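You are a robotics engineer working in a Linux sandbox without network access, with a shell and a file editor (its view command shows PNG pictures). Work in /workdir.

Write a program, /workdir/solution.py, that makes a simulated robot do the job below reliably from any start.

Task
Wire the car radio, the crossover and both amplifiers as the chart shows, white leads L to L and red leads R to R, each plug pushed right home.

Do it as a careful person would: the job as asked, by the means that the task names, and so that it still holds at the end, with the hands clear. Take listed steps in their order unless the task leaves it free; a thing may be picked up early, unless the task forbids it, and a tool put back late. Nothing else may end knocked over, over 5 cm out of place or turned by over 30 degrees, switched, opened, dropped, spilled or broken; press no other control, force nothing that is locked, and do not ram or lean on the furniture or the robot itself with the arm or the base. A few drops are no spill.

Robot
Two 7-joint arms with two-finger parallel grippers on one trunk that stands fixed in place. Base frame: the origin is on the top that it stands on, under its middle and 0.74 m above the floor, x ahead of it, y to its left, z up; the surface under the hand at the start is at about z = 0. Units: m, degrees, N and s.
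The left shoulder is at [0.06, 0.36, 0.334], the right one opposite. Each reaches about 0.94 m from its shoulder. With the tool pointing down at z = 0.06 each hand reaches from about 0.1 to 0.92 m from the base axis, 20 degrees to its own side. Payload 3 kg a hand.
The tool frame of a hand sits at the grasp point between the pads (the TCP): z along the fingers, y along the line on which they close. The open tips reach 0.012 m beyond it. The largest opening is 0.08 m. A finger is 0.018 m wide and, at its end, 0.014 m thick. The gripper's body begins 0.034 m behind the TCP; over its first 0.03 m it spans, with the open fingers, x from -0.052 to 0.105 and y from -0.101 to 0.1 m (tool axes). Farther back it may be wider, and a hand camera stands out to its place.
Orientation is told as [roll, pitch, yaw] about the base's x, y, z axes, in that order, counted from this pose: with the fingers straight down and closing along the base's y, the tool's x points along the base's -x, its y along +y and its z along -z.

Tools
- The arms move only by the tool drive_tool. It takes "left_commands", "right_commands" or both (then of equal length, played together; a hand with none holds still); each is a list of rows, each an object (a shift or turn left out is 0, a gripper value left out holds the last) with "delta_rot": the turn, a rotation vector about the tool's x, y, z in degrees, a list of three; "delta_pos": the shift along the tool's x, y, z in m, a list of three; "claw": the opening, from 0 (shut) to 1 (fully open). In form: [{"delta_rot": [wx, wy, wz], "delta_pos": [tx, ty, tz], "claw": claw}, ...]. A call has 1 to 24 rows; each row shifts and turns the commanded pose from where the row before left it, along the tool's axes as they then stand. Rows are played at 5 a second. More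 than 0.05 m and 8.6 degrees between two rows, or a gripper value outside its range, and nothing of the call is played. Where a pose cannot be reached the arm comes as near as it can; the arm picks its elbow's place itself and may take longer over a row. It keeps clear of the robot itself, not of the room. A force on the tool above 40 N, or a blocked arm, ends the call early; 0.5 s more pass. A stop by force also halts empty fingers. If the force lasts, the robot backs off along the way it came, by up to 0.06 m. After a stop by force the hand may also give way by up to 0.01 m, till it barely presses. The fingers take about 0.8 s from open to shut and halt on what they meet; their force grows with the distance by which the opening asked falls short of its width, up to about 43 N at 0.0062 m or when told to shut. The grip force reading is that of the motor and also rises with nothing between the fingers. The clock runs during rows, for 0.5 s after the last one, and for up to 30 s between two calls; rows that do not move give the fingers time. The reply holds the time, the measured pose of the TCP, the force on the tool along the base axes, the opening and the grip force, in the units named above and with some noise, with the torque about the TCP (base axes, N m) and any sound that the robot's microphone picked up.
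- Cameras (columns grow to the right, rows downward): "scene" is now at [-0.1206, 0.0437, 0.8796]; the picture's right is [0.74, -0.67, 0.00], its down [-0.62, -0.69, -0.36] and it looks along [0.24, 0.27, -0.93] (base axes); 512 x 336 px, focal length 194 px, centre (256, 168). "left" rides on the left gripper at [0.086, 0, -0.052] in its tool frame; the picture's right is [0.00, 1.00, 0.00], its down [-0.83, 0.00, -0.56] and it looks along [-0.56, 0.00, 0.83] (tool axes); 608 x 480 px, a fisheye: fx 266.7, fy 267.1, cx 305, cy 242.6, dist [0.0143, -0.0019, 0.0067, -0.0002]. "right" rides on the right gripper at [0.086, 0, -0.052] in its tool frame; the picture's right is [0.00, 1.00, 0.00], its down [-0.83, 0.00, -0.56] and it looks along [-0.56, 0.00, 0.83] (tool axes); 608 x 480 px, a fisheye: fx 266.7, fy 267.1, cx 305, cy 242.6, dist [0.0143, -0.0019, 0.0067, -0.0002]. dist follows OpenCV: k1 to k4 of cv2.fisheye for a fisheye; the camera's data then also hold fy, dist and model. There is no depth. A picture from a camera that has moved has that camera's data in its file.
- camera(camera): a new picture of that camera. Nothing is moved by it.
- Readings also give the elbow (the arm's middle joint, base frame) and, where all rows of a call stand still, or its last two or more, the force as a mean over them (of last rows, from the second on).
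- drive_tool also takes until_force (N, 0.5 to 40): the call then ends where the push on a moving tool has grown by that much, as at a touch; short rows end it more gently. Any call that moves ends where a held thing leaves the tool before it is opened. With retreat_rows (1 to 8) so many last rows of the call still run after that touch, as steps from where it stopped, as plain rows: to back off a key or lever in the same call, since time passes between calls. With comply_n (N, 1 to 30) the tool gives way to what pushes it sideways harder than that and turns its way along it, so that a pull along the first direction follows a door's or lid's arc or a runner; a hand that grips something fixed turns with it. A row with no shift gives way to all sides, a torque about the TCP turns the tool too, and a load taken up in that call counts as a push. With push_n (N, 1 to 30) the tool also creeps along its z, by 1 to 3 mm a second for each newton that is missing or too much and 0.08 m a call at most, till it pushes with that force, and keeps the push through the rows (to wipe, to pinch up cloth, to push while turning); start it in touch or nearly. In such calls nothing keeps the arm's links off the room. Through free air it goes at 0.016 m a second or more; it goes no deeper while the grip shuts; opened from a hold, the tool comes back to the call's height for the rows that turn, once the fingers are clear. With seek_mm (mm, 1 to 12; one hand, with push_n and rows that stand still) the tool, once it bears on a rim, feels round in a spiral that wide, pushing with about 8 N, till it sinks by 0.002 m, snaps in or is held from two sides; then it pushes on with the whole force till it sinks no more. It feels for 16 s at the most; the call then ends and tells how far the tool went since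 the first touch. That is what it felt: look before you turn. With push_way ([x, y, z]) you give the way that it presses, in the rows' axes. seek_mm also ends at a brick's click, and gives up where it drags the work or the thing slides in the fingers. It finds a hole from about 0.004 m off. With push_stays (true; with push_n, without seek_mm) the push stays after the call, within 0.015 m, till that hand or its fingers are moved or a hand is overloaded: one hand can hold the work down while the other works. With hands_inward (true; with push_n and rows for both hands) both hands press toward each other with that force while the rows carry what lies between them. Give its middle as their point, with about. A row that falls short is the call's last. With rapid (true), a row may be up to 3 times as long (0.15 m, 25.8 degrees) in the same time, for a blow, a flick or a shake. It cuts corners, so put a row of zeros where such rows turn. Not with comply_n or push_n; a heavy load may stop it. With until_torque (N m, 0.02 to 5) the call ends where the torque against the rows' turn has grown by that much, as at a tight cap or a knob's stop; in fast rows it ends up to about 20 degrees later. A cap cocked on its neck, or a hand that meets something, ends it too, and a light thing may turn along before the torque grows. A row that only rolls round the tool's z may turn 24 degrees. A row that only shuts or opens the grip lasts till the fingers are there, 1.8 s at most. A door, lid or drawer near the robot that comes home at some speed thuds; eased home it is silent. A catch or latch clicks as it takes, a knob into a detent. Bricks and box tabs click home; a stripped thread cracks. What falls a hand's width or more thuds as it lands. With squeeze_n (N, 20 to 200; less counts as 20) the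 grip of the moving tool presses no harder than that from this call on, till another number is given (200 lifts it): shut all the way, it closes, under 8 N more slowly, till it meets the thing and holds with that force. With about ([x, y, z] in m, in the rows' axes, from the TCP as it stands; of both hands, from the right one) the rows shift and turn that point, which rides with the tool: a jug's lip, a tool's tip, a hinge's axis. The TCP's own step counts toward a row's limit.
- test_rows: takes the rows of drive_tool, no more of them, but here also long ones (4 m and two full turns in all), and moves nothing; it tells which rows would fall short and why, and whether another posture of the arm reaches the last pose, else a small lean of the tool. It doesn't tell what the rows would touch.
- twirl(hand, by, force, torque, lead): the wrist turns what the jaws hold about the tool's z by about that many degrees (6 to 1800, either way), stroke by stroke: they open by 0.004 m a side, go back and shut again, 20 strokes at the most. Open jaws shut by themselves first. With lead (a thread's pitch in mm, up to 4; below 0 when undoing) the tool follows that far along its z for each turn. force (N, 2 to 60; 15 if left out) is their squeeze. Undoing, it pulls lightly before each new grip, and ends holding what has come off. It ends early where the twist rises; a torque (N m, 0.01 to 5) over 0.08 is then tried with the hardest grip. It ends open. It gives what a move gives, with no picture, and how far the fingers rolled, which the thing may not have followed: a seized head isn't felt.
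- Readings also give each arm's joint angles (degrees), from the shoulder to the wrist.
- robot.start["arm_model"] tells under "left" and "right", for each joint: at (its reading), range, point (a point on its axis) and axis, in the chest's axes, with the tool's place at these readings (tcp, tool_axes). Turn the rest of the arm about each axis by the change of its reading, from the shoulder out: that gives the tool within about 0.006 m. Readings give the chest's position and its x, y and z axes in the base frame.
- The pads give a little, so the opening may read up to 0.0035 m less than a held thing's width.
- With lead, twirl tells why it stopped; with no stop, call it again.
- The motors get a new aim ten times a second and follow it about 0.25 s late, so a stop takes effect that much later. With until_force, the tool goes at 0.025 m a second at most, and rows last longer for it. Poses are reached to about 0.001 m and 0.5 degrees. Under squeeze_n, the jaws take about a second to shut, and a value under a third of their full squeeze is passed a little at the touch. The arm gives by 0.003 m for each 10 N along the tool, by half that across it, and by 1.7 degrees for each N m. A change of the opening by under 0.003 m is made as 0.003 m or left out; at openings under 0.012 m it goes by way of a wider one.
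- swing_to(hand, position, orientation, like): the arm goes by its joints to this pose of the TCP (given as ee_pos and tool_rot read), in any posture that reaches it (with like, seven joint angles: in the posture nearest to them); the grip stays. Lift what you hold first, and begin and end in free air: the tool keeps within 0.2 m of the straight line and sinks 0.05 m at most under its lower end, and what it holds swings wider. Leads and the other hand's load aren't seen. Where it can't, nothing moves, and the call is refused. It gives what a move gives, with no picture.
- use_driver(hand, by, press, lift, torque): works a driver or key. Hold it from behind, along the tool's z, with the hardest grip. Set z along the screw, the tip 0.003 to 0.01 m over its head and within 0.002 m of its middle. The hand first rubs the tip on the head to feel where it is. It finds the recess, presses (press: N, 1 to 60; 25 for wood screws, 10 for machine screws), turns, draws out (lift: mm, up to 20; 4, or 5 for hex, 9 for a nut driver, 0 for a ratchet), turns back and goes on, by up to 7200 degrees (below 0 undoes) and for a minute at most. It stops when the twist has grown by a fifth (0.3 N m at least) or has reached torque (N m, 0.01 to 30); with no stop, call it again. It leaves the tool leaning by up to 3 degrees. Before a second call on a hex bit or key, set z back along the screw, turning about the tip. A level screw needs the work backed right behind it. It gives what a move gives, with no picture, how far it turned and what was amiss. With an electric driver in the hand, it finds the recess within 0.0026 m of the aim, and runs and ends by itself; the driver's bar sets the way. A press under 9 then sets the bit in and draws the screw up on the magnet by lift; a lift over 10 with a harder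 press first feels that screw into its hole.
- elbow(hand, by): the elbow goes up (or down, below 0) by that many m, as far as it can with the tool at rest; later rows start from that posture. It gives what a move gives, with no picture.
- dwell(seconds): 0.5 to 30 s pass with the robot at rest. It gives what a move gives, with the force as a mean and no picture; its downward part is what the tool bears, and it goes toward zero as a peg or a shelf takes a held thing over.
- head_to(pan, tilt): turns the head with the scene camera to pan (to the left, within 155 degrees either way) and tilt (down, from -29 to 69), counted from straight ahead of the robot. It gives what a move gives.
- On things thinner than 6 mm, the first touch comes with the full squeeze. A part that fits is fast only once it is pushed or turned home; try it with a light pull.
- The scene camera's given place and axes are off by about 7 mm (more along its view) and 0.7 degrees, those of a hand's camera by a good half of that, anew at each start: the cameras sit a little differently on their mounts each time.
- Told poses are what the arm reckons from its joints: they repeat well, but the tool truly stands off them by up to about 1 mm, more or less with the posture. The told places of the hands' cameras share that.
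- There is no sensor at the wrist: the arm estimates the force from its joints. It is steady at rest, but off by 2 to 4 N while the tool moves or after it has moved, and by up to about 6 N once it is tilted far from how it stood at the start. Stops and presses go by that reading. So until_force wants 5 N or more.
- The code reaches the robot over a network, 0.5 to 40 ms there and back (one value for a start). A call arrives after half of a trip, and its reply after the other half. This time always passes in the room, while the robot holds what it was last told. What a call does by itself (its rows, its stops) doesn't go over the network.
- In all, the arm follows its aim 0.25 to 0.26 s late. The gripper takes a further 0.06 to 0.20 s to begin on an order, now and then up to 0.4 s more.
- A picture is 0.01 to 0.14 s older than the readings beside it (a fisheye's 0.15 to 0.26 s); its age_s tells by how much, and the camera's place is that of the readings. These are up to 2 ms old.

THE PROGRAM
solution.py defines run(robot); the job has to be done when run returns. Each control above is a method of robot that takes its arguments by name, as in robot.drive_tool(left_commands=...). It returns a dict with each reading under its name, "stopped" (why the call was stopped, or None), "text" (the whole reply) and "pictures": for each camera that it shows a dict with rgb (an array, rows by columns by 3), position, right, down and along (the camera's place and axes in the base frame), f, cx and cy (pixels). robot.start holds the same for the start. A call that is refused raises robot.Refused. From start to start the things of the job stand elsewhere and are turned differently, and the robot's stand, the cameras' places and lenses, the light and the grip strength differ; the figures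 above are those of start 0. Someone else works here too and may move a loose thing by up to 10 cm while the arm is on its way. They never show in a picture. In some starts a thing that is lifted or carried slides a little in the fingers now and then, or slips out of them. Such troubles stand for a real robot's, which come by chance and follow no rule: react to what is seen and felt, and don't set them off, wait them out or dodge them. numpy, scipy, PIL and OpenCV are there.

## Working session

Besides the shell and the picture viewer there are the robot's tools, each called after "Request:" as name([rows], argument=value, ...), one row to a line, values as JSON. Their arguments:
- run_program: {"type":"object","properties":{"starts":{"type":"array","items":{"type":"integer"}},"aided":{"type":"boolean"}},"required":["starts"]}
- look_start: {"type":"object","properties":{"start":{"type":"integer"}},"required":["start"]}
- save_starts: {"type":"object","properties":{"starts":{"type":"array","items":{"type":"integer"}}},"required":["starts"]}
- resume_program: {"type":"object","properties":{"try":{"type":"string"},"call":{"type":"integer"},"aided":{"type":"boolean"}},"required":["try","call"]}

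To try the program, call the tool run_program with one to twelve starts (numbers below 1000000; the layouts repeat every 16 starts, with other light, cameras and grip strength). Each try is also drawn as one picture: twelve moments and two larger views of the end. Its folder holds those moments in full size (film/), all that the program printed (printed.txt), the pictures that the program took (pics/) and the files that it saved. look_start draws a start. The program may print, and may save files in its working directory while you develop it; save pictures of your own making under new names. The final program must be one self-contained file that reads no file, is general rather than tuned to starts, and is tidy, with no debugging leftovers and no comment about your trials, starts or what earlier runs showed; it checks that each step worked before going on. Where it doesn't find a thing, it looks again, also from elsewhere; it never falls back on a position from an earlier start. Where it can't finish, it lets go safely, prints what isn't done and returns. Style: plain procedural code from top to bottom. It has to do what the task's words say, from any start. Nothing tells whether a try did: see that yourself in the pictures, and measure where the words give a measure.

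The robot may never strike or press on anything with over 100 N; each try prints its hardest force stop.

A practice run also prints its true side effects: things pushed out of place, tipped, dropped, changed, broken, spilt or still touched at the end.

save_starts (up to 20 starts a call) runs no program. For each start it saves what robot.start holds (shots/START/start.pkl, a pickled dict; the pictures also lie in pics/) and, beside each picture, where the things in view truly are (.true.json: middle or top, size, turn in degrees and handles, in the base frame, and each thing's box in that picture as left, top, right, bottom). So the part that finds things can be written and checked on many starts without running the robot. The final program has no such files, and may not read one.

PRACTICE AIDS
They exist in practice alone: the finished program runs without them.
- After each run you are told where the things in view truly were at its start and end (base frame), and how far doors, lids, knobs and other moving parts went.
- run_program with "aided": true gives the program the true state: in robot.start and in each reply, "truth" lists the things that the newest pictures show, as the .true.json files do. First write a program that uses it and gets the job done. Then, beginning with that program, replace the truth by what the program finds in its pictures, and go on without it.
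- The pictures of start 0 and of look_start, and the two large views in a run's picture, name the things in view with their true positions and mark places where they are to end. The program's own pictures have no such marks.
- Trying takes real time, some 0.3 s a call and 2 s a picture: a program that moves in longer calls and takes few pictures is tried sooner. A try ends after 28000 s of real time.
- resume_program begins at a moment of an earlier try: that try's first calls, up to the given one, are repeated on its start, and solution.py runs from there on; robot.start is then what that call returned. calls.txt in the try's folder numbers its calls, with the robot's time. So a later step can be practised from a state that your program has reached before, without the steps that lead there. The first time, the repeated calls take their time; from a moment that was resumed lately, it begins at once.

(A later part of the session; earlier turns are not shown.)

```bash
cd /workdir && ls && wc -l src/*.py && ls runs | tail -30
```

```text
__pycache__
dev
pics
runs
shots
solution.py
src
src_v1
src_v2
start0
tmp
   60 src/10_head.py
  131 src/20_motion.py
   50 src/30_camera.py
  121 src/40_units.py
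  274 src/50_leads.py
   92 src/60_looking.py
  382 src/70_planning.py
  352 src/80_acting.py
 1462 total
016_start11
017_start11
018_start11
019_start10
019_start12
019_start15
019_start2
019_start5
019_start6
019_start7
019_start8
020_start12
020_start2
020_start5
020_start7
021_start5
022_start5
023_start5
024_start16
024_start17
024_start18
024_start19
024_start20
024_start21
025_start22
025_start24
025_start25
025_start26
025_start27
025_start29
```

```bash
cd /workdir && cat src/10_head.py src/20_motion.py
```

```text
"""Wire the car radio, the crossover and both amplifiers with the six audio leads.

The hand cameras are calibrated on the sockets. Then, again and again, the table is
surveyed, the leads are traced, and one plug is carried to its socket and pushed home.
A plug that cannot be taken where it lies is first drawn into the open.

Poses are [x, y, z, roll, pitch, yaw] and the spots of plugs and cords are [x, y, z, yaw],
in the base frame, in metres and degrees. A socket is (pair, colour).
"""
import itertools

import cv2
import numpy as np
from scipy.optimize import least_squares, minimize
from scipy.spatial.transform import Rotation

HANDS = ("left", "right")
COLOURS = ("white", "red")

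# The chart: which pair of sockets is joined to which. White is L, red is R.
CHART = (("low", "bass"), ("high", "treble"), ("radio", "in"))

# The units: depth, width and height, and the middle of each socket pair along the front.
UNITS = {
    "radio": {"size": (0.150, 0.172, 0.050), "pairs": {"radio": 0.0}},
    "crossover": {"size": (0.100, 0.246, 0.050), "pairs": {"in": 0.082, "high": 0.0, "low": -0.082}},
    "treble": {"size": (0.130, 0.136, 0.050), "pairs": {"treble": 0.0}},
    "bass": {"size": (0.160, 0.190, 0.056), "pairs": {"bass": 0.0}},
}
SOCKET_SIDE = {"white": 0.018, "red": -0.018}
SOCKET_HEIGHT = 0.032
CROSSOVER_TO_WALL = 0.522

# The leads. A plug's place is the middle of its body.
PLUG_RADIUS = 0.006
RADIUS = {"plug": PLUG_RADIUS, "cord": 0.002}
RAISED = 0.018
BODY_TO_TIP = 0.025
BODY_TO_MOUTH = 0.016
CORD_LENGTH = 0.435
CORD_STEP = 0.005
CORD_HEIGHTS = np.arange(0.002, 0.069, 0.003)
LOST_CORD = 80.0

# The robot.
SHOULDER = {"left": np.array([0.06, 0.36]), "right": np.array([0.06, -0.36])}
SHOULDER_HEIGHT = 0.334
HEAD_POST = np.array([-0.01, 0.0])
SIDE = {"left": 1, "right": -1}
OTHER = {"left": "right", "right": "left"}
FINGERS_DOWN = np.diag([-1.0, 1.0, -1.0])
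OPENING = {"plug": 0.022, "cord": 0.016}
TABLE_CLEARANCE = {"plug": 0.0015, "cord": 0.0005}
HELD_WIDTH = {"plug": (0.009, 0.0125), "cord": (0.002, 0.0042)}
HOVER_HEIGHT = 0.09
TUG_LIMIT = 15.0
MOST_ROUNDS = 90

# What the program knows so far; filled in by run().
S = {}

# ---------------------------------------------------------------- moving

def wrap(angle):
    return (angle + 180.0) % 360.0 - 180.0


def unit_vector(yaw):
    return np.stack([np.cos(np.radians(yaw)), np.sin(np.radians(yaw))], axis=-1)


def heading_of(vector):
    return np.degrees(np.arctan2(vector[..., 1], vector[..., 0]))


def axes_of(pose):
    return Rotation.from_euler("xyz", pose[..., 3:], degrees=True).as_matrix() @ FINGERS_DOWN


def wrist_middle(hand, place):
    """The yaw at which the last joint stands in the middle of its range."""
    return heading_of(place[..., :2] - SHOULDER[hand]) - 45.0 * SIDE[hand]


def make_pose(hand, place, yaw=0.0, pitch=0.0, roll=0.0):
    """A pose whose yaw is counted the way round that the wrist can turn."""
    middle = wrist_middle(hand, np.asarray(place))
    return np.array([*place, roll, pitch, middle + wrap(yaw - middle)], float)


def listen(reply):
    """Note the sounds in a reply. A pop tells that some plug has come loose, so that none is sure any more."""
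    S["heard"] += str(reply.get("heard") or "")
    if "pop" in str(reply.get("heard")):
        S["sure"].clear()
    return reply


def keep(reply):
    S["reply"] = listen(reply)
    return reply


def reading(hand, name):
    return S["reply"][f"{hand}_{name}"]


def pose_of(hand):
    roll, pitch, yaw = reading(hand, "tool_rot")
    return make_pose(hand, reading(hand, "ee_pos"), yaw, pitch, roll)


def raised(pose, height):
    return np.array([pose[0], pose[1], height, *pose[3:]])


def flange_of(poses):
    return poses[..., :3] - 0.21 * axes_of(poses)[..., 2]


def front_line():
    return min(unit[0] for unit in S["units"].values())


def wall_line():
    """The y of the wall on the left; it is not known before the units are found."""
    return S["units"]["crossover"][1] + CROSSOVER_TO_WALL if S["units"] else np.inf


def in_the_open(hand, pose):
    """The nearest pose at which the hand can turn freely, away from the fronts, the head's post, the arms' bases and the wall."""
    pose = np.array(pose, float)
    if pose[2] < 0.07:
        pose[0] = min(pose[0], front_line() - 0.047)
    lean = flange_of(pose)[:2] - pose[:2]
    for centre, radius in ((HEAD_POST, 0.19), (SHOULDER[OTHER[hand]] - lean, 0.21), (SHOULDER[hand] - lean, 0.306)):
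        offset = pose[:2] - centre
        pose[:2] = centre + offset * max(1.0, radius / np.linalg.norm(offset))
    limit = wall_line() - 0.12 - max(lean[1], 0.0)
    if pose[1] > limit:
        pose[:2] = max(pose[0], centre[0] + np.sqrt(max(radius ** 2 - (limit - centre[1]) ** 2, 0.0))), limit
    return pose


def route(hand, start, goal):
    """Poses that lead from one pose to another through the open."""
    first, last = in_the_open(hand, start), in_the_open(hand, goal)
    count = int(np.linalg.norm(last[:2] - first[:2]) / 0.11) + 1
    return [in_the_open(hand, first + (last - first) * k / count) for k in range(count + 1)] + [goal]


def rows_through(hand, poses, step, turn):
    """Rows that lead from where the hand stands through these poses."""
    rows, last = [], pose_of(hand)
    for goal in poses:
        change = goal - last
        count = int(np.ceil(max(np.linalg.norm(change[:3]) / step, np.abs(change[3:]).sum() / turn) - 1e-4))
        for k in range(count):
            before, after = axes_of(last + change * k / count), axes_of(last + change * (k + 1) / count)
            rows.append({"delta_pos": (before.T @ change[:3] / count).tolist(),
                         "delta_rot": Rotation.from_matrix(before.T @ after).as_rotvec(degrees=True).tolist()})
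        last = goal
    return rows or [{}]


def drive(hand, rows, **options):
    """Play the rows; True if nothing stopped them."""
    for first in range(0, len(rows), 24):
        if keep(S["robot"].drive_tool(**{f"{hand}_commands": rows[first:first + 24]}, **options))["stopped"]:
            return False
    return True


def move(hand, poses, step=0.045, opening=None, **options):
    """Go through the poses; True if the hand arrived."""
    rows = rows_through(hand, poses, step, 8.3)
    if opening is not None:
        rows[0]["claw"] = opening / 0.08
    unstopped = drive(hand, rows, **options)
    miss = pose_of(hand) - poses[-1]
    return unstopped and np.linalg.norm(miss[:3]) < 0.008 and np.abs(wrap(miss[3:])).max() < 3.0


def in_reach(hand, poses):
    """Ask the robot whether it can go through the poses from where it stands."""
    rows = rows_through(hand, poses, 0.25, 90.0)[:24]
    try:
        return "fall short" not in listen(S["robot"].test_rows(**{f"{hand}_commands": rows}))["text"]
    except S["robot"].Refused:
        return False
```

```bash
cd /workdir && cat src/80_acting.py
```

```text
# ---------------------------------------------------------------- handling

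def holds(hand, kind):
    return HELD_WIDTH[kind][0] < reading(hand, "width") < HELD_WIDTH[kind][1]


def let_go(hand, kind):
    """Open the fingers a little and lift them straight off."""
    drive(hand, [{"claw": OPENING[kind] / 0.08}])
    here = pose_of(hand)
    move(hand, [raised(here, max(here[2], HOVER_HEIGHT))], step=0.025)


def note_failure(grip, weight, either_hand=True):
    S["failures"].append((None if either_hand else grip["hand"], grip["pose"], weight))


def carrying_route(plan, start, above):
    """Poses that lift a lead from the start and bring it to the pose above its goal, without pulling at a socket."""
    grip = plan["grip"]
    lifted = raised(start, above[2])
    poses, tether = np.array([lifted] + route(grip["hand"], lifted, above)), leash(plan["job"], grip)
    if tether:
        offsets = poses[:, :3] - tether[0]
        poses[:, :3] = tether[0] + offsets * np.minimum(1.0, tether[1] / np.linalg.norm(offsets, axis=1, keepdims=True))
    return list(poses)


def first_in_reach(plans):
    """The first of the plans that the robot says it can follow, with the other hand out of its way."""
    for plan in plans:
        grip, above, goal = plan["grip"], plan["above"], plan["goal"]
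        hand, pose = grip["hand"], grip["pose"]
        make_room(hand, [pose[1], above[1], goal[1]])
        if in_reach(hand, route(hand, pose_of(hand), raised(pose, HOVER_HEIGHT)) + [pose] + carrying_route(plan, pose, above) + [goal]):
            return plan
        log("not in reach", hand, pose.round(3), goal.round(3))
        note_failure(grip, 0.7, either_hand=False)
    return None


def spot_from_close(grip, colour):
    """The spot to grip as the hovering hand sees it, or None if the thing is no longer there."""
    spot = grip["spot"]
    view = table_view(photograph(grip["hand"]), spot[:2] - 0.09, (0.18, 0.18))
    if grip["kind"] == "plug":
        for _ in range(4):
            spot, score = settled([view], colour, spot, 0.0)
        log("close score %.2f" % score)
        return spot if score > 0.35 else None
    offsets = np.array(list(itertools.product(np.arange(-0.008, 0.0081, 0.0005), range(-15, 16, 5))))
    spots = spot + offsets @ [[*unit_vector(spot[3] + 90.0), 0.0, 0.0], [0.0, 0.0, 0.0, 1.0]]
    along = np.arange(-12, 13, 3)
    scores = (look_up(view, colour, patch(spots, along, (-1.5, 0, 1.5))).mean(axis=1)
              - 0.5 * look_up(view, colour, patch(spots, along, (-4.5, 4.5))).mean(axis=1) - 15.0 * np.abs(offsets[:, 0]))
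    log("close score %.2f" % scores.max())
    return spots[scores.argmax()] if scores.max() > 0.35 else None


def bear_on(hand, direction, distance, force, stuck_force):
    """Push in short steps till the hand has gone this far or bears with this force; give the row that eases off again.

    The lesser force ends the push where the hand gets no farther, and 10 N do once a plug has snapped in.
    """
    step = 0.002 * axes_of(pose_of(hand)).T @ direction
    drive(hand, [{}, {}])
    start, at_rest, travel = pose_of(hand)[:3], np.array(reading(hand, "force")), [0.0]
    trace = []
    while travel[-1] < distance and 0.002 * len(travel) < distance + 0.012:
        if not drive(hand, [{"delta_pos": step.tolist()}, {}, {}]):
            return {}
        felt = (at_rest - reading(hand, "force")) @ direction
        travel.append((pose_of(hand)[:3] - start) @ direction)
        trace.append("%.1f:%d%s" % (1000 * (travel[-1] - distance), felt, "*" * ("snap" in S["heard"])))
        stuck = len(travel) > 2 and travel[-1] - travel[-3] < 0.0005
        if felt > (10.0 if "snap" in S["heard"] else stuck_force if stuck else force):
            break
    log("push" if direction[2] == 0 else "press", *trace)
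    return {"delta_pos": (step * (travel[-1] / 0.002 - len(travel) + 1)).tolist()}


def come_down(hand, pose):
    """Lower the open hand to the pose with care; how far above it the hand has stopped."""
    if pose_of(hand)[2] > pose[2] + 0.03:
        move(hand, [raised(pose, pose[2] + 0.025)], step=0.02)
    move(hand, [pose], step=0.004, until_force=10)
    return pose_of(hand)[2] - pose[2]


def close_on(hand, kind, pose):
    """Come down to the pose and shut the fingers; True if they hold a thing of this kind."""
    if come_down(hand, pose) < (0.003 if kind == "plug" else 0.0015):
        drive(hand, [{"claw": 0.0}], squeeze_n=200 if kind == "plug" else 20)
        if holds(hand, kind):
            return True
    log("no grip", (pose_of(hand) - pose)[:3].round(4), reading(hand, "width"))
    let_go(hand, kind)
    return False


def close_and_level(hand, pose):
    """Take a plug lightly by the fingertips and press it onto the table, so that it turns level; True if it is then held firmly."""
    S["heard"] = ""
    for rise in (0.0075, 0.004):
        come_down(hand, raised(pose, pose[2] + rise))
        drive(hand, [{"claw": 0.06}], squeeze_n=20)
        log("light grip at %.4f" % pose_of(hand)[2], reading(hand, "width"))
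        if holds(hand, "plug") and reading(hand, "width") > 0.0103:
            ease_off = bear_on(hand, np.array([0.0, 0.0, -1.0]), pose_of(hand)[2] - 0.012, 20.0, 20.0)
            seated = pose_of(hand)[2] < pose[2] + 0.004
            if seated:
                drive(hand, [{"claw": 0.0}, {}], squeeze_n=200)
            log("levelled at %.4f" % pose_of(hand)[2], reading(hand, "width"), reading(hand, "gripper_force"))
            drive(hand, [ease_off])
            if seated and holds(hand, "plug"):
                return True
        drive(hand, [{"claw": OPENING["plug"] / 0.08}])
    let_go(hand, "plug")
    return False


def take(grip, colour, level=False):
    """Look again from close by and grip, levelling the plug if that is asked; the hold that this gives, or None."""
    hand, kind = grip["hand"], grip["kind"]
    if not move(hand, route(hand, pose_of(hand), raised(grip["pose"], grip["spot"][2] + 0.085)), opening=OPENING[kind]):
        log("hover not reached", S["reply"]["stopped"], pose_of(hand).round(3))
        note_failure(grip, 1.0, either_hand=False)
        return None
    spot = spot_from_close(grip, colour)
    if spot is not None:
        pose = grip_poses(kind, spot, grip["style"][None])[0][0]
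        pose = make_pose(hand, pose[:3], *pose[:2:-1])
        if close_and_level(hand, pose) if level else close_on(hand, kind, pose):
            here = pose_of(hand)
            log("took", kind, "moved by", ((spot - grip["spot"]) * [1000, 1000, 1000, 1]).round(1), reading(hand, "width"))
            if level:
                spot[2] = max(PLUG_RADIUS, here[2] - 0.0105)
            return {"place": axes_of(here).T @ (spot[:3] - here[:3]) * [1, 0, 1], "reverse": grip["reverse"], "pitch": here[4], "from": here}
    note_failure(grip, 0.8)
    return None


def carry(plan, above, goal):
    """Bring what the hand holds over the other leads and down to the goal, unless its cord tugs; True if it is still held there."""
    hand, kind = plan["grip"]["hand"], plan["grip"]["kind"]
    arrived = (move(hand, carrying_route(plan, pose_of(hand), above), until_force=TUG_LIMIT) and holds(hand, kind)
               and move(hand, [goal], until_force=TUG_LIMIT))
    if not arrived:
        log("carry ended", S["reply"]["stopped"], pose_of(hand).round(3), reading(hand, "width"))
    return arrived and holds(hand, kind)


def set_down(hand, kind):
    """Lower what the hand may still hold over the open table, and let go."""
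    here = pose_of(hand)
    if holds(hand, kind) and here[2] > 0.026:
        low = in_the_open(hand, raised(here, 0.021))
        low[0] = min(low[0], front_line() - 0.06 - 0.06 * abs(np.sin(np.radians(low[5]))))
        move(hand, [raised(low, here[2])], until_force=TUG_LIMIT)
        move(hand, [raised(pose_of(hand), low[2])], step=0.006, until_force=10)
    let_go(hand, kind)


def shift_lead(plan):
    grip = plan["grip"]
    S["clearings"] += "clears" in plan
    if take(grip, plan["job"]["lead"]["colour"]):
        S["shifts"].append(plan["job"]["socket"])
        carry(plan, plan["above"], plan["goal"])
        set_down(grip["hand"], grip["kind"])
        note_failure(grip, 0.3)


def push_on(hand, socket, stuck_force):
    """Push the held plug on toward the socket till it bears hard, and ease off again."""
    mouth, yaw = socket_place(socket)
    forward = np.array([*unit_vector(yaw), 0.0])
    drive(hand, [bear_on(hand, forward, (mouth - pose_of(hand)[:3]) @ forward - 0.011, 20.0, stuck_force)])


def push_home(hand, socket, hold):
    """Set the pin on the socket and push, feeling round for the hole if need be; True if the plug snapped in."""
    S["heard"] = ""
    for lift, feel in ((0.0, False), (0.0, True), (0.005, True)):
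        ready = socket_pose(hand, socket, hold, 0.002) + [0.0, 0.0, lift, 0.0, 0.0, 0.0]
        for step in (0.005, 0.002):
            move(hand, [ready], step=step)
        if feel:
            way = axes_of(ready).T @ [*unit_vector(socket_place(socket)[1]), 0.0]
            drive(hand, [{}, {}, {}], push_n=10, push_way=way.tolist(), seek_mm=6)
            log("seek", S["reply"].get("heard"), ((pose_of(hand) - ready)[:3] * 1000).round(1), (S["reply"]["stopped"] or "")[30:70])
        push_on(hand, socket, 16.0 if feel else 10.0)
        if "snap" in S["heard"] or not holds(hand, "plug"):
            break
        back = pose_of(hand)
        back[0] = ready[0] - 0.006
        move(hand, [back], step=0.005)
    return "snap" in S["heard"]


def is_propped(end):
    """Whether the cord seems to hold the rear of this plug up off the table."""
    return end["spot"][2] > 0.0105 or end["cord"][:7, 2].max() > 0.0145


def plug_in(plan):
    """Take a plug to its socket and push it home; if it will not go in, put it back where it lay."""
    hand, socket = plan["grip"]["hand"], plan["job"]["socket"]
    log("heights", plan["job"]["end"]["spot"][2].round(4), (1000 * plan["job"]["end"]["cord"][:8, 2]).round())
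    hold = take(plan["grip"], socket[1], is_propped(plan["job"]["end"]) or any(missed == socket for _, missed in S["misses"]))
    if hold is None:
        return
    before = socket_pose(hand, socket, hold, 0.012)
    if carry(plan, raised(before, HOVER_HEIGHT), before):
        note(hand, hold, socket)
        snapped = push_home(hand, socket, hold)
        if snapped or not holds(hand, "plug"):
            S["plugged"].append(socket)
            S["sure"] += [socket] * snapped
            let_go(hand, "plug")
            return
        S["misses"].append((hand, socket))
        carry(plan, raised(hold["from"], HOVER_HEIGHT), raised(hold["from"], 0.021))
    note_failure(plan["grip"], 0.4, either_hand=False)
    set_down(hand, "plug")


def draw_out(socket, distance):
    """Grip the plug that stands in this socket and draw it back by this distance; the hand that holds it, or None."""
    hands = sorted(HANDS, key=lambda hand: abs(socket_place(socket)[0][1] - SHOULDER[hand][1]))
    for hand, reverse in itertools.product(hands, (False, True)):
        home = home_pose(hand, socket, reverse)
        if home is not None:
            pose = home - [0.004, 0.0, 0.0, 0.0, 0.0, 0.0]
            make_room(hand, [pose[1]])
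            if move(hand, route(hand, pose_of(hand), raised(pose, HOVER_HEIGHT)), opening=OPENING["plug"]):
                if not close_on(hand, "plug", pose):
                    return None
                others = [other for other in S["sure"] if other != socket]
                move(hand, [pose_of(hand) - [distance, 0.0, 0.0, 0.0, 0.0, 0.0]], step=0.003)
                S["sure"] = others
                return hand
    return None


def reseat(socket):
    """Draw a plug that may not be home back a little, and push it in till it snaps."""
    hand = draw_out(socket, 0.006)
    if hand:
        S["heard"] = ""
        push_on(hand, socket, 16.0)
        S["sure"] += [socket] * ("snap" in S["heard"])
        let_go(hand, "plug")


def unplug(socket):
    """Draw a plug out of its socket and lay it down in front of it."""
    hand = draw_out(socket, 0.025)
    if hand:
        set_down(hand, "plug")
        S["plugged"].remove(socket)


# ---------------------------------------------------------------- the job

def review_sockets(views):
    """Look at the sockets that are not sure: forget those that are empty, and trust those whose plugs are plainly home."""
    text = []
    for socket in list(S["plugged"]):
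        gap = seat_gap(views, socket)
        text.append("%s%s:%s" % (socket[0][:3], socket[1][0], "NONE" if gap is None else "%.1f" % (1000 * gap)))
        if socket not in S["sure"]:
            if gap is None:
                S["plugged"].remove(socket)
            elif -0.002 < gap < 0.0013:
                S["sure"].append(socket)
    log("gaps", *text)


def unfinished_sockets(leads):
    """The sockets whose lead does not end in the socket that the chart names, the one plugged last first."""
    wrong = [end["socket"] for lead in leads for end, other in (lead["ends"], lead["ends"][::-1])
             if end and end["socket"] and (other and other["socket"]) != partner_of(end["socket"])]
    return [socket for socket in S["plugged"][::-1] if socket in wrong]


def choose_plan(views, leads):
    """The best thing to do next that the robot can reach, or None."""
    map_obstacles(views, leads)
    for lead in leads:
        for end in lead["ends"]:
            if end and not end["socket"]:
                end["grips"] = grips_at(lead, "plug", end["spot"])
    for course in courses(leads)[:10]:
        plan = first_in_reach(plans_for(course)[:5])
        if plan:
            return plan
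    return None


def put_right(doubtful, unfinished):
    """Mend what has been mended least: reseat a doubtful plug, or take out one that is stubborn or in the wrong socket."""
    socket = min(doubtful + unfinished, key=S["mended"].count)
    S["mended"].append(socket)
    log("put right", socket, socket in doubtful)
    if socket in doubtful and S["mended"].count(socket) % 3:
        reseat(socket)
    else:
        unplug(socket)


def wire_up():
    """Survey and act, one plug at a time; give the sockets that are not wired as the chart shows."""
    sockets = [(pair, colour) for link in CHART for pair in link for colour in COLOURS]
    idle = 0
    for count in itertools.count():
        views = survey(0.025 * ((count + 1) % 3 - 1))
        review_sockets(views)
        leads = trace_leads(views)
        S["pairs seen"] = [np.array([end["spot"][:2] for end in lead["ends"]]) for lead in leads if lead["margin"] > 20 and all(lead["ends"])]
        doubtful, unfinished = [socket for socket in S["plugged"] if socket not in S["sure"]], unfinished_sockets(leads)
        wanting = [socket for socket in sockets if socket not in S["plugged"] or socket in doubtful + unfinished]
        if not wanting or count == MOST_ROUNDS or idle == 5:
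            show(views, leads, None)
            return wanting
        plan = choose_plan(views, leads)
        show(views, leads, plan)
        idle = 0 if plan else idle + 1
        if plan and plan["plugs in"]:
            plug_in(plan)
        elif plan:
            shift_lead(plan)
        elif idle > 2 and doubtful + unfinished:
            put_right(doubtful, unfinished)
            idle = 1
        else:
            S["failures"].clear()


def run(robot):
    S.update({"robot": robot, "reply": robot.start, "heard": "", "mount": {hand: np.zeros(6) for hand in HANDS}, "units": {},
              "plugged": [], "sure": [], "mended": [], "pairs seen": [], "failures": [], "misses": [], "shifts": [], "clearings": 0})
    if not (find_units() and measure_sockets()):
        print("Not done: the units and their sockets were not found, so nothing is wired.")
        return
    wanting = wire_up()
    if wanting:
        print("Not done: these sockets are not wired as the chart shows:", ", ".join(" ".join(socket) for socket in wanting))
    else:
        print("All six leads are wired and every plug is home.")
```

```bash
cd /workdir && cat src/70_planning.py
```

```text
# ---------------------------------------------------------------- what is in the way

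def outline_of(lead):
    """The lead's traced lines, each from the tip of a plug on along the cord."""
    return [np.vstack([patch(end["spot"][None], (25, 0), (0,))[0], end["cord"][:, :3]]) for end in lead["ends"] if end]


def drawn(views, lines, width):
    """A map with these lines on it."""
    image = np.zeros(views[0]["clutter"].shape, np.uint8)
    cells = [np.round((line[:, :2] - views[0]["corner"]) * 1000).astype(np.int32)[:, ::-1].copy() for line in lines]
    return cv2.polylines(image, cells, False, 1, width)


def distance_map(taken):
    return np.minimum(cv2.distanceTransform(1 - taken, cv2.DIST_L2, 3) / 1000.0, 1.0)


def is_anchored(lead):
    return any(end and end["socket"] for end in lead["ends"])


def map_obstacles(views, leads):
    """Give each lead maps of what a finger could come down on, and of how far away the other leads are."""
    lines = [line for lead in leads for line in outline_of(lead)]
    lifted = [line[k:k + 2] for line in lines for k in range(len(line) - 1) if line[k, 2] > RAISED - 0.003]
    clutter = np.maximum(ramp(level_map(views, "clutter", 0.007), 0.45, 0.8), drawn(views, lifted, 4)).astype(np.float32)
    for lead in leads:
        others = [other for other in leads if other is not lead]
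        lead.update({"corner": views[0]["corner"], "clutter": clutter})
        for name, group in (("to others", others), ("to anchored", filter(is_anchored, others))):
            lead[name] = distance_map(drawn(views, [line for other in group for line in outline_of(other)], 1))
        unexplained = (clutter > 0.6) & (drawn(views, outline_of(lead), 19) == 0)
        lead["room"] = np.minimum(lead["to others"], distance_map(unexplained.astype(np.uint8)))


def around(lead, name, points):
    return read_map(lead[name], lead["corner"], points)


def gap_to_standing(points):
    """How far each of these points lies, seen from above, from the nearest plug that stands in a socket."""
    gaps = np.ones(points.shape[:-1])
    for socket in S["plugged"]:
        offset = points - socket_place(socket)[0]
        gaps = np.minimum(gaps, np.hypot(np.minimum(offset[..., 0] + 0.04, 0.0), offset[..., 1]) - PLUG_RADIUS)
    return gaps


def hand_outline(opening):
    """Points on the fingers and on the underside of the hand, in the tool's axes."""
    fingers = [(x, side * (opening / 2 + thick), z) for x in (-0.009, 0.009) for side in (-1, 1)
               for thick, z in ((0.014, 0.012), (0.023, -0.018), (0.029, -0.034))]
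    body = [(side * x, y, z) for side in (-1, 1) for x, z in ((0.022, -0.034), (0.031, -0.044))
            for y in np.linspace(-0.101, 0.101, 15)]
    return np.array(fingers + body + [(x, y, -0.045) for x in (0.06, 0.105) for y in (-0.03, 0.03)])


def hand_clearance(poses, opening):
    """How far the hand stays from the head's post, the arms' bases, the wall and the units at each pose."""
    points = poses[:, None, :3] + hand_outline(opening) @ np.swapaxes(axes_of(poses), 1, 2)
    gaps = [np.linalg.norm(points[..., :2] - centre, axis=-1) - radius
            for centre, radius in ((HEAD_POST, 0.078), (SHOULDER["left"], 0.10), (SHOULDER["right"], 0.10))]
    gaps.append(wall_line() - points[..., 1])
    for unit, (x, y, _) in S["units"].items():
        _, width, height = UNITS[unit]["size"]
        gaps.append(np.max([x - 0.002 - points[..., 0], np.abs(points[..., 1] - y) - width / 2 - 0.025,
                            points[..., 2] - height], axis=0))
    return np.min(gaps, axis=(0, 2))


def reach_margin(hand, poses):
    """How far inside the arm's comfortable reach each pose lies, judged by the wrist's place and turn."""
    along, flange = axes_of(poses)[..., 2], flange_of(poses)
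    from_shoulder = flange - [*SHOULDER[hand], SHOULDER_HEIGHT]
    outward = from_shoulder * [1.0, 1.0, 0.0]
    outward -= (outward * along).sum(axis=1, keepdims=True) * along
    wrist = from_shoulder - 0.088 * outward / np.linalg.norm(outward, axis=1, keepdims=True)
    return np.min([0.708 - np.linalg.norm(wrist, axis=1), np.linalg.norm(wrist[:, :2], axis=1) - 0.205,
                   np.linalg.norm(flange[:, :2] - SHOULDER[OTHER[hand]], axis=1) - 0.188,
                   (155.0 - np.abs(poses[:, 5] - wrist_middle(hand, poses))) / 500.0,
                   wall_line() - 0.09 - poses[:, 1]], axis=0)


# ---------------------------------------------------------------- choosing a grip

def grip_poses(kind, spot, styles):
    """The poses that grip at this spot, with the fingers just off the table at the least, and how far below the TCP they hold.

    A style is the shift along the plug or cord, the turn from its heading, the pitch and the roll.
    """
    shift, turn, pitch, roll = styles.T
    poses = np.column_stack([spot[:2] + shift[:, None] * unit_vector(spot[3]), np.zeros(len(styles)), roll, pitch, spot[3] + turn])
    downward = -axes_of(poses)[:, 2]
    poses[:, 2] = np.maximum(np.abs(downward) @ [0.009, OPENING[kind] / 2 + 0.014, 0.012] + TABLE_CLEARANCE[kind], spot[2] + 0.005)
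    below = (poses[:, 2] - spot[2]) / downward[:, 2]
    poses[:, :2] -= below[:, None] * axes_of(poses)[:, :2, 2]
    return poses, below


def grounded(kind, spot):
    """The spot, set on the table unless it is plainly above it."""
    return np.array([*spot[:2], spot[2] - 0.002 if spot[2] > RAISED else RADIUS[kind], spot[3]])


def grip_styles(kind):
    """The styles of grip that are tried, and what speaks against each."""
    if kind == "plug":
        choices = ((0.0, -0.004), (0, 10, -10, 20, -20), (0, -9, 12, 24), (0, 2.5, -2.5, 5, -5, 8, -8))
    else:
        choices = ((0.0,), (0, 15, -15, 30, -30), (0, -9, 12, 24), (0,))
    styles = np.array(list(itertools.product(*choices)), float)
    costs = np.abs(styles) @ [40.0, 0.02, 0.04, 0.08]
    return np.vstack([styles, styles * [1, 1, -1, 1] + [0, 180, 0, 0]]), np.concatenate([costs, costs + 0.15])


def grips_at(lead, kind, spot):
    """The best grips on a plug or a cord at this spot: for each hand and each way round, an upright and a leaning one."""
    spot = grounded(kind, spot)
    styles, costs = grip_styles(kind)
    poses, below = grip_poses(kind, spot, styles)
    middles = poses[:, [0, 1, 2, 5]]
    aside = np.arange(1.0, 500 * OPENING[kind] + 16.0, 2.0)
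    under_fingers = patch(middles, np.arange(-10.0, 11.0, 2.0), np.concatenate([aside, -aside]))
    foreign = np.abs((under_fingers[..., :2] - spot[:2]) @ unit_vector(spot[3] + 90.0)) > RADIUS[kind] + 0.0045
    clutter = 4.0 * (around(lead, "clutter", under_fingers) * foreign).sum(axis=1)
    widest = 500 * OPENING[kind] + 21.0
    usable = ((clutter < 45) & (hand_clearance(poses, OPENING[kind]) > 0.002) & ((below < 0.0112) | (kind == "cord"))
              & (gap_to_standing(patch(middles, (-9, 0, 9), np.linspace(-widest, widest, 9))).min(axis=1) > 0.001))
    lifted = patch(spot[None], range(-30, 27, 4) if kind == "plug" else range(-16, 17, 4), (0,))
    usable &= gap_to_standing(lifted).min() > 0.004
    costs = (costs + 0.03 * clutter + 0.6 * ramp(around(lead, "to others", lifted).min(), 0.012, 0.005)
             + 3.0 * ramp(around(lead, "to anchored", lifted).min(), 0.014, 0.006) + 0.8 * (spot[2] > PLUG_RADIUS))
    reverse, upright = styles[:, 1] > 90, (np.abs(styles[:, 2]) < 15) & (kind == "plug")
    grips = []
    for hand in HANDS:
        poses[:, 5] = wrist_middle(hand, poses) + wrap(poses[:, 5] - wrist_middle(hand, poses))
        margin = reach_margin(hand, poses)
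        totals = costs + ramp(margin, 0.03, 0.0) * 0.3
        for failed_hand, pose, weight in S["failures"]:
            alike = (np.linalg.norm(poses[:, :2] - pose[:2], axis=1) < 0.015) & (failed_hand in (hand, None))
            totals = totals + alike * weight * (1.0 + (np.abs(wrap(poses[:, 3:] - pose[3:])).max(axis=1) < 8))
        for group in (upright & reverse, upright & ~reverse, ~upright & reverse, ~upright & ~reverse):
            allowed = np.flatnonzero(usable & group & (margin > 0) & (totals < 8.0))
            if len(allowed):
                best = allowed[totals[allowed].argmin()]
                grips.append({"hand": hand, "kind": kind, "spot": spot, "style": styles[best], "cost": totals[best],
                              "pose": poses[best].copy(), "upright": upright[best], "reverse": reverse[best], "behind": 0.0})
    return grips


# ---------------------------------------------------------------- choosing what to do next

def socket_pose(hand, socket, hold, gap):
    """The pose that holds the plug in line with the socket, with its tip this far from the mouth.

    The hold tells where the plug lies in the tool's axes, whether it points backward, and the pitch at which it is level.
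    """
    mouth, yaw = socket_place(socket)
    pose = make_pose(hand, mouth, yaw + 180.0 * hold["reverse"], hold["pitch"])
    pose[:3] -= (BODY_TO_TIP + gap) * np.array([*unit_vector(yaw), 0.0]) + axes_of(pose) @ hold["place"]
    return pose


def home_pose(hand, socket, reverse, pitch=0.0):
    """The pose at which a plug in a plain grip is home in the socket, or None if the hand cannot get there."""
    hold = {"place": np.array([0.0, 0.0, 0.0065]), "reverse": reverse, "pitch": pitch}
    pose = socket_pose(hand, socket, hold, BODY_TO_MOUTH - BODY_TO_TIP)
    return pose if min(reach_margin(hand, pose[None])[0], hand_clearance(pose[None], OPENING["plug"])[0]) > 0.002 else None


def finished_loop(socket):
    """The line along which a lead will lie once it joins this socket to its partner."""
    first, second = socket_place(socket)[0], socket_place(partner_of(socket))[0]
    angles = np.linspace(0.0, np.pi, 60)[:, None]
    depth = 0.29 - 0.375 * np.linalg.norm(second - first)
    return (first + second) / 2 + np.cos(angles) * (first - second) / 2 - np.sin(angles) * [depth, 0.0, 0.0]


def cover(line, spots):
    """How badly a cord along this line would cover plugs at these spots: from 0 to 2."""
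    distances = np.linalg.norm(spots[:, None, :2] - line[:, :2], axis=-1).min(axis=1)
    return ramp(distances, 0.05, 0.02) * (1.0 + ramp(front_line() - spots[:, 0], 0.13, 0.07))


def turns_for(lead, sockets):
    """How far to turn each end on the way to its socket, so that no loop is left in the cord."""
    turns = [wrap(-end["spot"][3]) if end else 0.0 for end in lead["ends"]]
    if lead["cost"] < LOST_CORD:
        first, second = lead["ends"]
        headings = np.concatenate([[first["spot"][3] + 180.0], first["cord"][:, 3], [second["spot"][3]]])
        wanted = 180.0 * np.sign(socket_place(sockets[0])[0][1] - socket_place(sockets[1])[0][1])
        spare = 360.0 * np.round((wrap(np.diff(headings)).sum() - turns[0] + turns[1] - wanted) / 360.0)
        if second["socket"] or (not first["socket"] and abs(turns[0] + spare) < abs(turns[1] - spare)):
            turns[0] += spare
        else:
            turns[1] -= spare
    return turns


def plugging_plans(job):
    """The ways to take the job's plug straight to its socket."""
    plans = []
    for grip in job["end"]["grips"] if job["end"] else ():
        hand, pose = grip["hand"], grip["pose"]
        home = home_pose(hand, job["socket"], grip["reverse"], pose[4]) if grip["upright"] else None
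        if home is not None:
            goal = home - [0.02, 0, 0, 0, 0, 0]
            cost = (grip["cost"] + 3.0 * (abs(goal[5] - pose[5] - job["turn"]) > 180) + 0.5 * abs(goal[1] - SHOULDER[hand][1])
                    + 0.5 * S["misses"].count((hand, job["socket"])))
            plans.append({"job": job, "grip": grip, "above": raised(goal, HOVER_HEIGHT), "goal": goal, "cost": cost, "plugs in": True})
    return plans


def detour(leads, lead, sockets):
    """How much farther the free leads of a colour must be carried in all if this one goes to these sockets."""
    def y_of(places):
        return np.mean([place[1] for place in places])

    free = [other for other in leads if other["colour"] == lead["colour"] and not is_anchored(other) and any(other["ends"])]
    links = [link for link in CHART if not any((pair, lead["colour"]) in S["plugged"] for pair in link)]
    totals = {True: [], False: []}
    for order in itertools.permutations(links):
        total = sum((y_of([end["spot"] for end in other["ends"] if end]) - y_of([socket_place((pair, "red"))[0] for pair in link])) ** 2
                    for other, link in zip(free, order))
        totals[any(other is lead and sockets[0][0] in link for other, link in zip(free, order))].append(total)
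    return min(totals[True], default=0.0) - min(totals[True] + totals[False])


def harm_to(lead, course):
    """How badly the lead's loose plugs would be covered by the other lead of this course."""
    return sum(cover(course["loop"], end["spot"][None])[0] for end in lead["ends"] if end and not end["socket"])


def courses(leads):
    """The ways to wire one more lead, the best first. Each has a job for every end that is not yet in its socket.

    A lead that is begun is finished first. Of the others, those come first that would be covered rather than cover.
    """
    found = []
    for lead, link, way in itertools.product(leads, CHART, (1, -1)):
        ends, sockets = lead["ends"], [(pair, lead["colour"]) for pair in link[::way]]
        jobs = [{"lead": lead, "end": end, "other": other, "socket": socket, "turn": turn}
                for end, other, socket, turn in zip(ends, ends[::-1], sockets, turns_for(lead, sockets)) if socket not in S["plugged"]]
        if not (jobs and any(ends) and all((end and end["socket"]) == (socket if socket in S["plugged"] else None)
                                           for end, socket in zip(ends, sockets))):
            continue
        for job in jobs:
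            job["plans"] = plugging_plans(job)
            job["effort"] = min([plan["cost"] for plan in job["plans"]] + [4.0])
        cost = sum(0.2 * job["effort"] + 0.008 * abs(job["turn"]) for job in jobs) + 0.01 * lead["cost"]
        if not is_anchored(lead):
            cost += 30.0 + 60.0 * detour(leads, lead, sockets)
        found.append({"lead": lead, "jobs": jobs, "cost": cost, "loop": finished_loop(sockets[0])})
    found.sort(key=lambda course: course["cost"])
    best = [next((course for course in found if course["lead"] is lead), None) for lead in leads]
    for course in found:
        course["rivals"] = [other for other in best if other and other["lead"] is not course["lead"]]
        course["cost"] += sum(harm_to(other["lead"], course) - harm_to(course["lead"], other) for other in course["rivals"])
    return sorted(found, key=lambda course: course["cost"])


def spot_badness(job, spots, turns, keep_off):
    """How far each spot is from one where the job's plug is easily taken and turned to its socket; 0 at best."""
    reach = np.full(len(spots), -1.0)
    for hand, reverse in itertools.product(HANDS, (False, True)):
        goal = home_pose(hand, job["socket"], reverse)
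        if goal is not None:
            poses = np.column_stack([spots[:, :2], np.tile([0.0125, 0.0, 0.0], (len(spots), 1)), goal[5] - turns])
            reach = np.maximum(reach, reach_margin(hand, poses))
    corners = patch(spots, (-30, 30), (-100, -50, 0, 50, 100))[..., :2]
    robot = np.min([np.linalg.norm(corners - centre, axis=-1).min(axis=1) for centre in (HEAD_POST, *SHOULDER.values())], axis=0)
    room = around(job["lead"], "room", patch(spots, (-24, -12, 0, 12, 22), (-14, 0, 14))).min(axis=1)
    far = np.linalg.norm(spots[:, :2] - socket_place(partner_of(job["socket"]))[0][:2], axis=1)
    badness = (np.maximum(0.03 - reach, 0.0) / 0.04 + np.maximum(0.125 - robot, 0.0) / 0.03 + 1.5 * ramp(room, 0.025, 0.0)
               + np.maximum(corners[..., 0].max(axis=1) + 0.012 - front_line(), 0.0) / 0.06
               + 1.5 * ramp(spots[:, 0], front_line() - 0.07, front_line()) + 0.5 * ramp(far, 0.32, 0.42) + 0.002 * np.abs(turns))
    return badness + sum(cover(line, spots) for line in keep_off)


def trailing(spots, slack, starts, goals):
    """Where plugs end that trail on this length of cord while the hand goes from the starts to the goals."""
    spots = np.array(np.broadcast_to(spots, (len(goals), 4)))
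    for share in np.linspace(0.0, 1.0, 8):
        offset = spots[:, :2] - (starts + share * (goals - starts))[:, :2]
        pull = np.maximum(np.linalg.norm(offset, axis=1) - slack, 0.0)
        spots[:, :2] -= pull[:, None] * unit_vector(heading_of(offset))
        spots[:, 3] += wrap(heading_of(offset) - spots[:, 3]) * (1.0 - np.exp(-pull / 0.03))
    return spots


def leash(job, grip):
    """The point at which the job's lead is held by a socket and how far the grip may go from it, or None."""
    if job["other"] and job["other"]["socket"]:
        return cord_start(job["other"]["spot"])[:3], CORD_LENGTH - grip["behind"] - 0.035
    return None


def best_shift(job, fellow, grip, spot, keep_off):
    """Where to take this grip so that the plug at this spot comes to lie well: a list of one plan, or of none.

    A plug that is taken by its cord is lifted till it hangs free, set on the table and laid over by a sloping move.
    """
    hand, pose, behind = grip["hand"], grip["pose"], grip["behind"]
    heading = spot[3] + (behind > 0) * wrap(heading_of(spot[:2] - grip["spot"][:2]) - spot[3])
    x, y, turn = np.array(list(itertools.product(np.arange(0.14, 0.345, 0.02), spot[1] + np.arange(-0.30, 0.31, 0.02), range(-150, 151, 30)))).T
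    spots = np.column_stack([x, y, np.full(len(x), PLUG_RADIUS), heading + turn])
    height = max(behind + 0.045, HOVER_HEIGHT)
    aboves, goals = (np.column_stack([spots[:, :2] - back * unit_vector(spots[:, 3]), np.tile([z, 0.0, pose[4]], (len(x), 1)), pose[5] + turn])
                     for back, z in ((min(behind, 0.03), height), (0.95 * behind, 0.021)))
    usable = (np.minimum(reach_margin(hand, goals), reach_margin(hand, aboves)) > 0.005) & (goals[:, 0] > 0.10)
    usable &= np.linalg.norm(spots[:, :2] - spot[:2], axis=1) + np.abs(spots[:, 3] - spot[3]) / 2000 > 0.025
    tether = leash(job, grip)
    if tether:
        usable &= np.linalg.norm(goals[:, :3] - tether[0], axis=1) < tether[1]
    for poses in (goals, aboves):
        usable[usable] = hand_clearance(poses[usable], OPENING["plug"]) > 0.004 if usable.any() else False
    spots, aboves, goals, turn = spots[usable], aboves[usable], goals[usable], turn[usable]
    if len(goals) == 0:
        return []
    costs = (spot_badness(job, spots, job["turn"] + spot[3] - spots[:, 3], keep_off) + 2.0 * np.linalg.norm(spots[:, :2] - spot[:2], axis=1)
             + 0.002 * np.abs(turn) + 0.3 * ramp(around(job["lead"], "room", goals[:, None, :2])[:, 0], 0.025, 0.0))
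    if tether:
        costs += 15.0 * np.maximum(np.linalg.norm(aboves[:, :3] - tether[0], axis=1) - tether[1], 0.0)
    elif job["other"]:
        before, rest = job["other"]["spot"], CORD_LENGTH + 0.036 - behind
        after = trailing(trailing(before, np.sqrt(max(rest ** 2 - height ** 2, 0.0)), pose, aboves), 0.95 * rest, aboves, goals)
        costs += ramp(np.linalg.norm(after[:, :2] - spots[:, :2], axis=1), 0.055, 0.03)
        if fellow:
            both = np.vstack([before, after])
            badness = spot_badness(fellow, both, wrap(-both[:, 3]), keep_off)
            costs += 0.7 * (badness[1:] - min(badness[0], 1.0))
    best = costs.argmin()
    cost = 1.0 + grip["cost"] + costs[best] + 0.5 * S["shifts"].count(job["socket"])
    return [{"job": job, "grip": grip, "above": aboves[best], "goal": goals[best], "cost": cost, "plugs in": False, "expect": spots[best]}]


def shifting_plans(course, job, keep_off=()):
    """The ways to bring the job's end of a lead into the open: by its plug, by its cord or by the lead's other plug."""
    if job["end"]:
        spot, cord, grips = job["end"]["spot"], job["end"]["cord"] + [0.0, 0.0, 0.0, 180.0], list(job["end"]["grips"])
    else:
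        spot, cord, grips = job["other"]["cord"][-1], job["other"]["cord"][::-1], []
    farther = [(grip, 0.023 + k * CORD_STEP) for k in range(3, min(len(cord), 76), 2) for grip in grips_at(job["lead"], "cord", cord[k])]
    farther += [(grip, CORD_LENGTH + 0.036) for grip in (job["other"] or {}).get("grips", ())]
    grips += [dict(grip, cost=grip["cost"] + 0.3 + 3.0 * behind + 0.4 * ramp(behind, 0.08, 0.04), behind=behind) for grip, behind in farther]
    fellow = next((other for other in course["jobs"] if other is not job), None)
    chosen = []
    for grip in sorted(grips, key=lambda grip: grip["cost"]):
        if not any((other["hand"], other["reverse"]) == (grip["hand"], grip["reverse"])
                   and abs(other["behind"] - grip["behind"]) < 0.035 for other in chosen):
            chosen.append(grip)
    return [plan for grip in chosen[:14] for plan in best_shift(job, fellow, grip, spot, keep_off)]


def clearing_plans(course):
    """The ways to take other plugs from close to the fronts, where this course's lead would cover them."""
    return [dict(plan, clears=True) for other in course["rivals"] for job in other["jobs"]
            if job["end"] and cover(course["loop"], job["end"]["spot"][None])[0] > 1.15
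            for plan in shifting_plans(other, job, [course["loop"]]) if plan["cost"] < 5.0]


def plans_for(course):
    """What could be done next on this course, the best first."""
    jobs, plans = course["jobs"], []
    for job in jobs:
        rest = [other for other in jobs if other is not job]
        line = np.linspace(socket_place(job["socket"])[0], socket_place(job["socket"])[0] - [0.11, 0.0, 0.0], 12)
        after = sum(2.0 * max(other["effort"] - 1.5, 0.0) for other in rest)
        after += sum(cover(line, other["end"]["spot"][None])[0] + ramp(np.linalg.norm(other["end"]["spot"][:2] - line[0, :2]), 0.34, 0.44)
                     for other in rest if other["end"])
        plans += [dict(plan, cost=plan["cost"] + after) for plan in job["plans"]]
    if min([plan["cost"] for plan in plans], default=9.0) > 1.8:
        for job in jobs:
            if job["effort"] > 1.5 or all(other["effort"] <= 1.5 for other in jobs):
                plans += shifting_plans(course, job)
    plans.sort(key=lambda plan: plan["cost"])
    if plans and plans[0]["plugs in"] and not is_anchored(course["lead"]) and S["clearings"] < 8:
        return sorted(clearing_plans(course), key=lambda plan: plan["cost"])[:3] + plans
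    return plans
```

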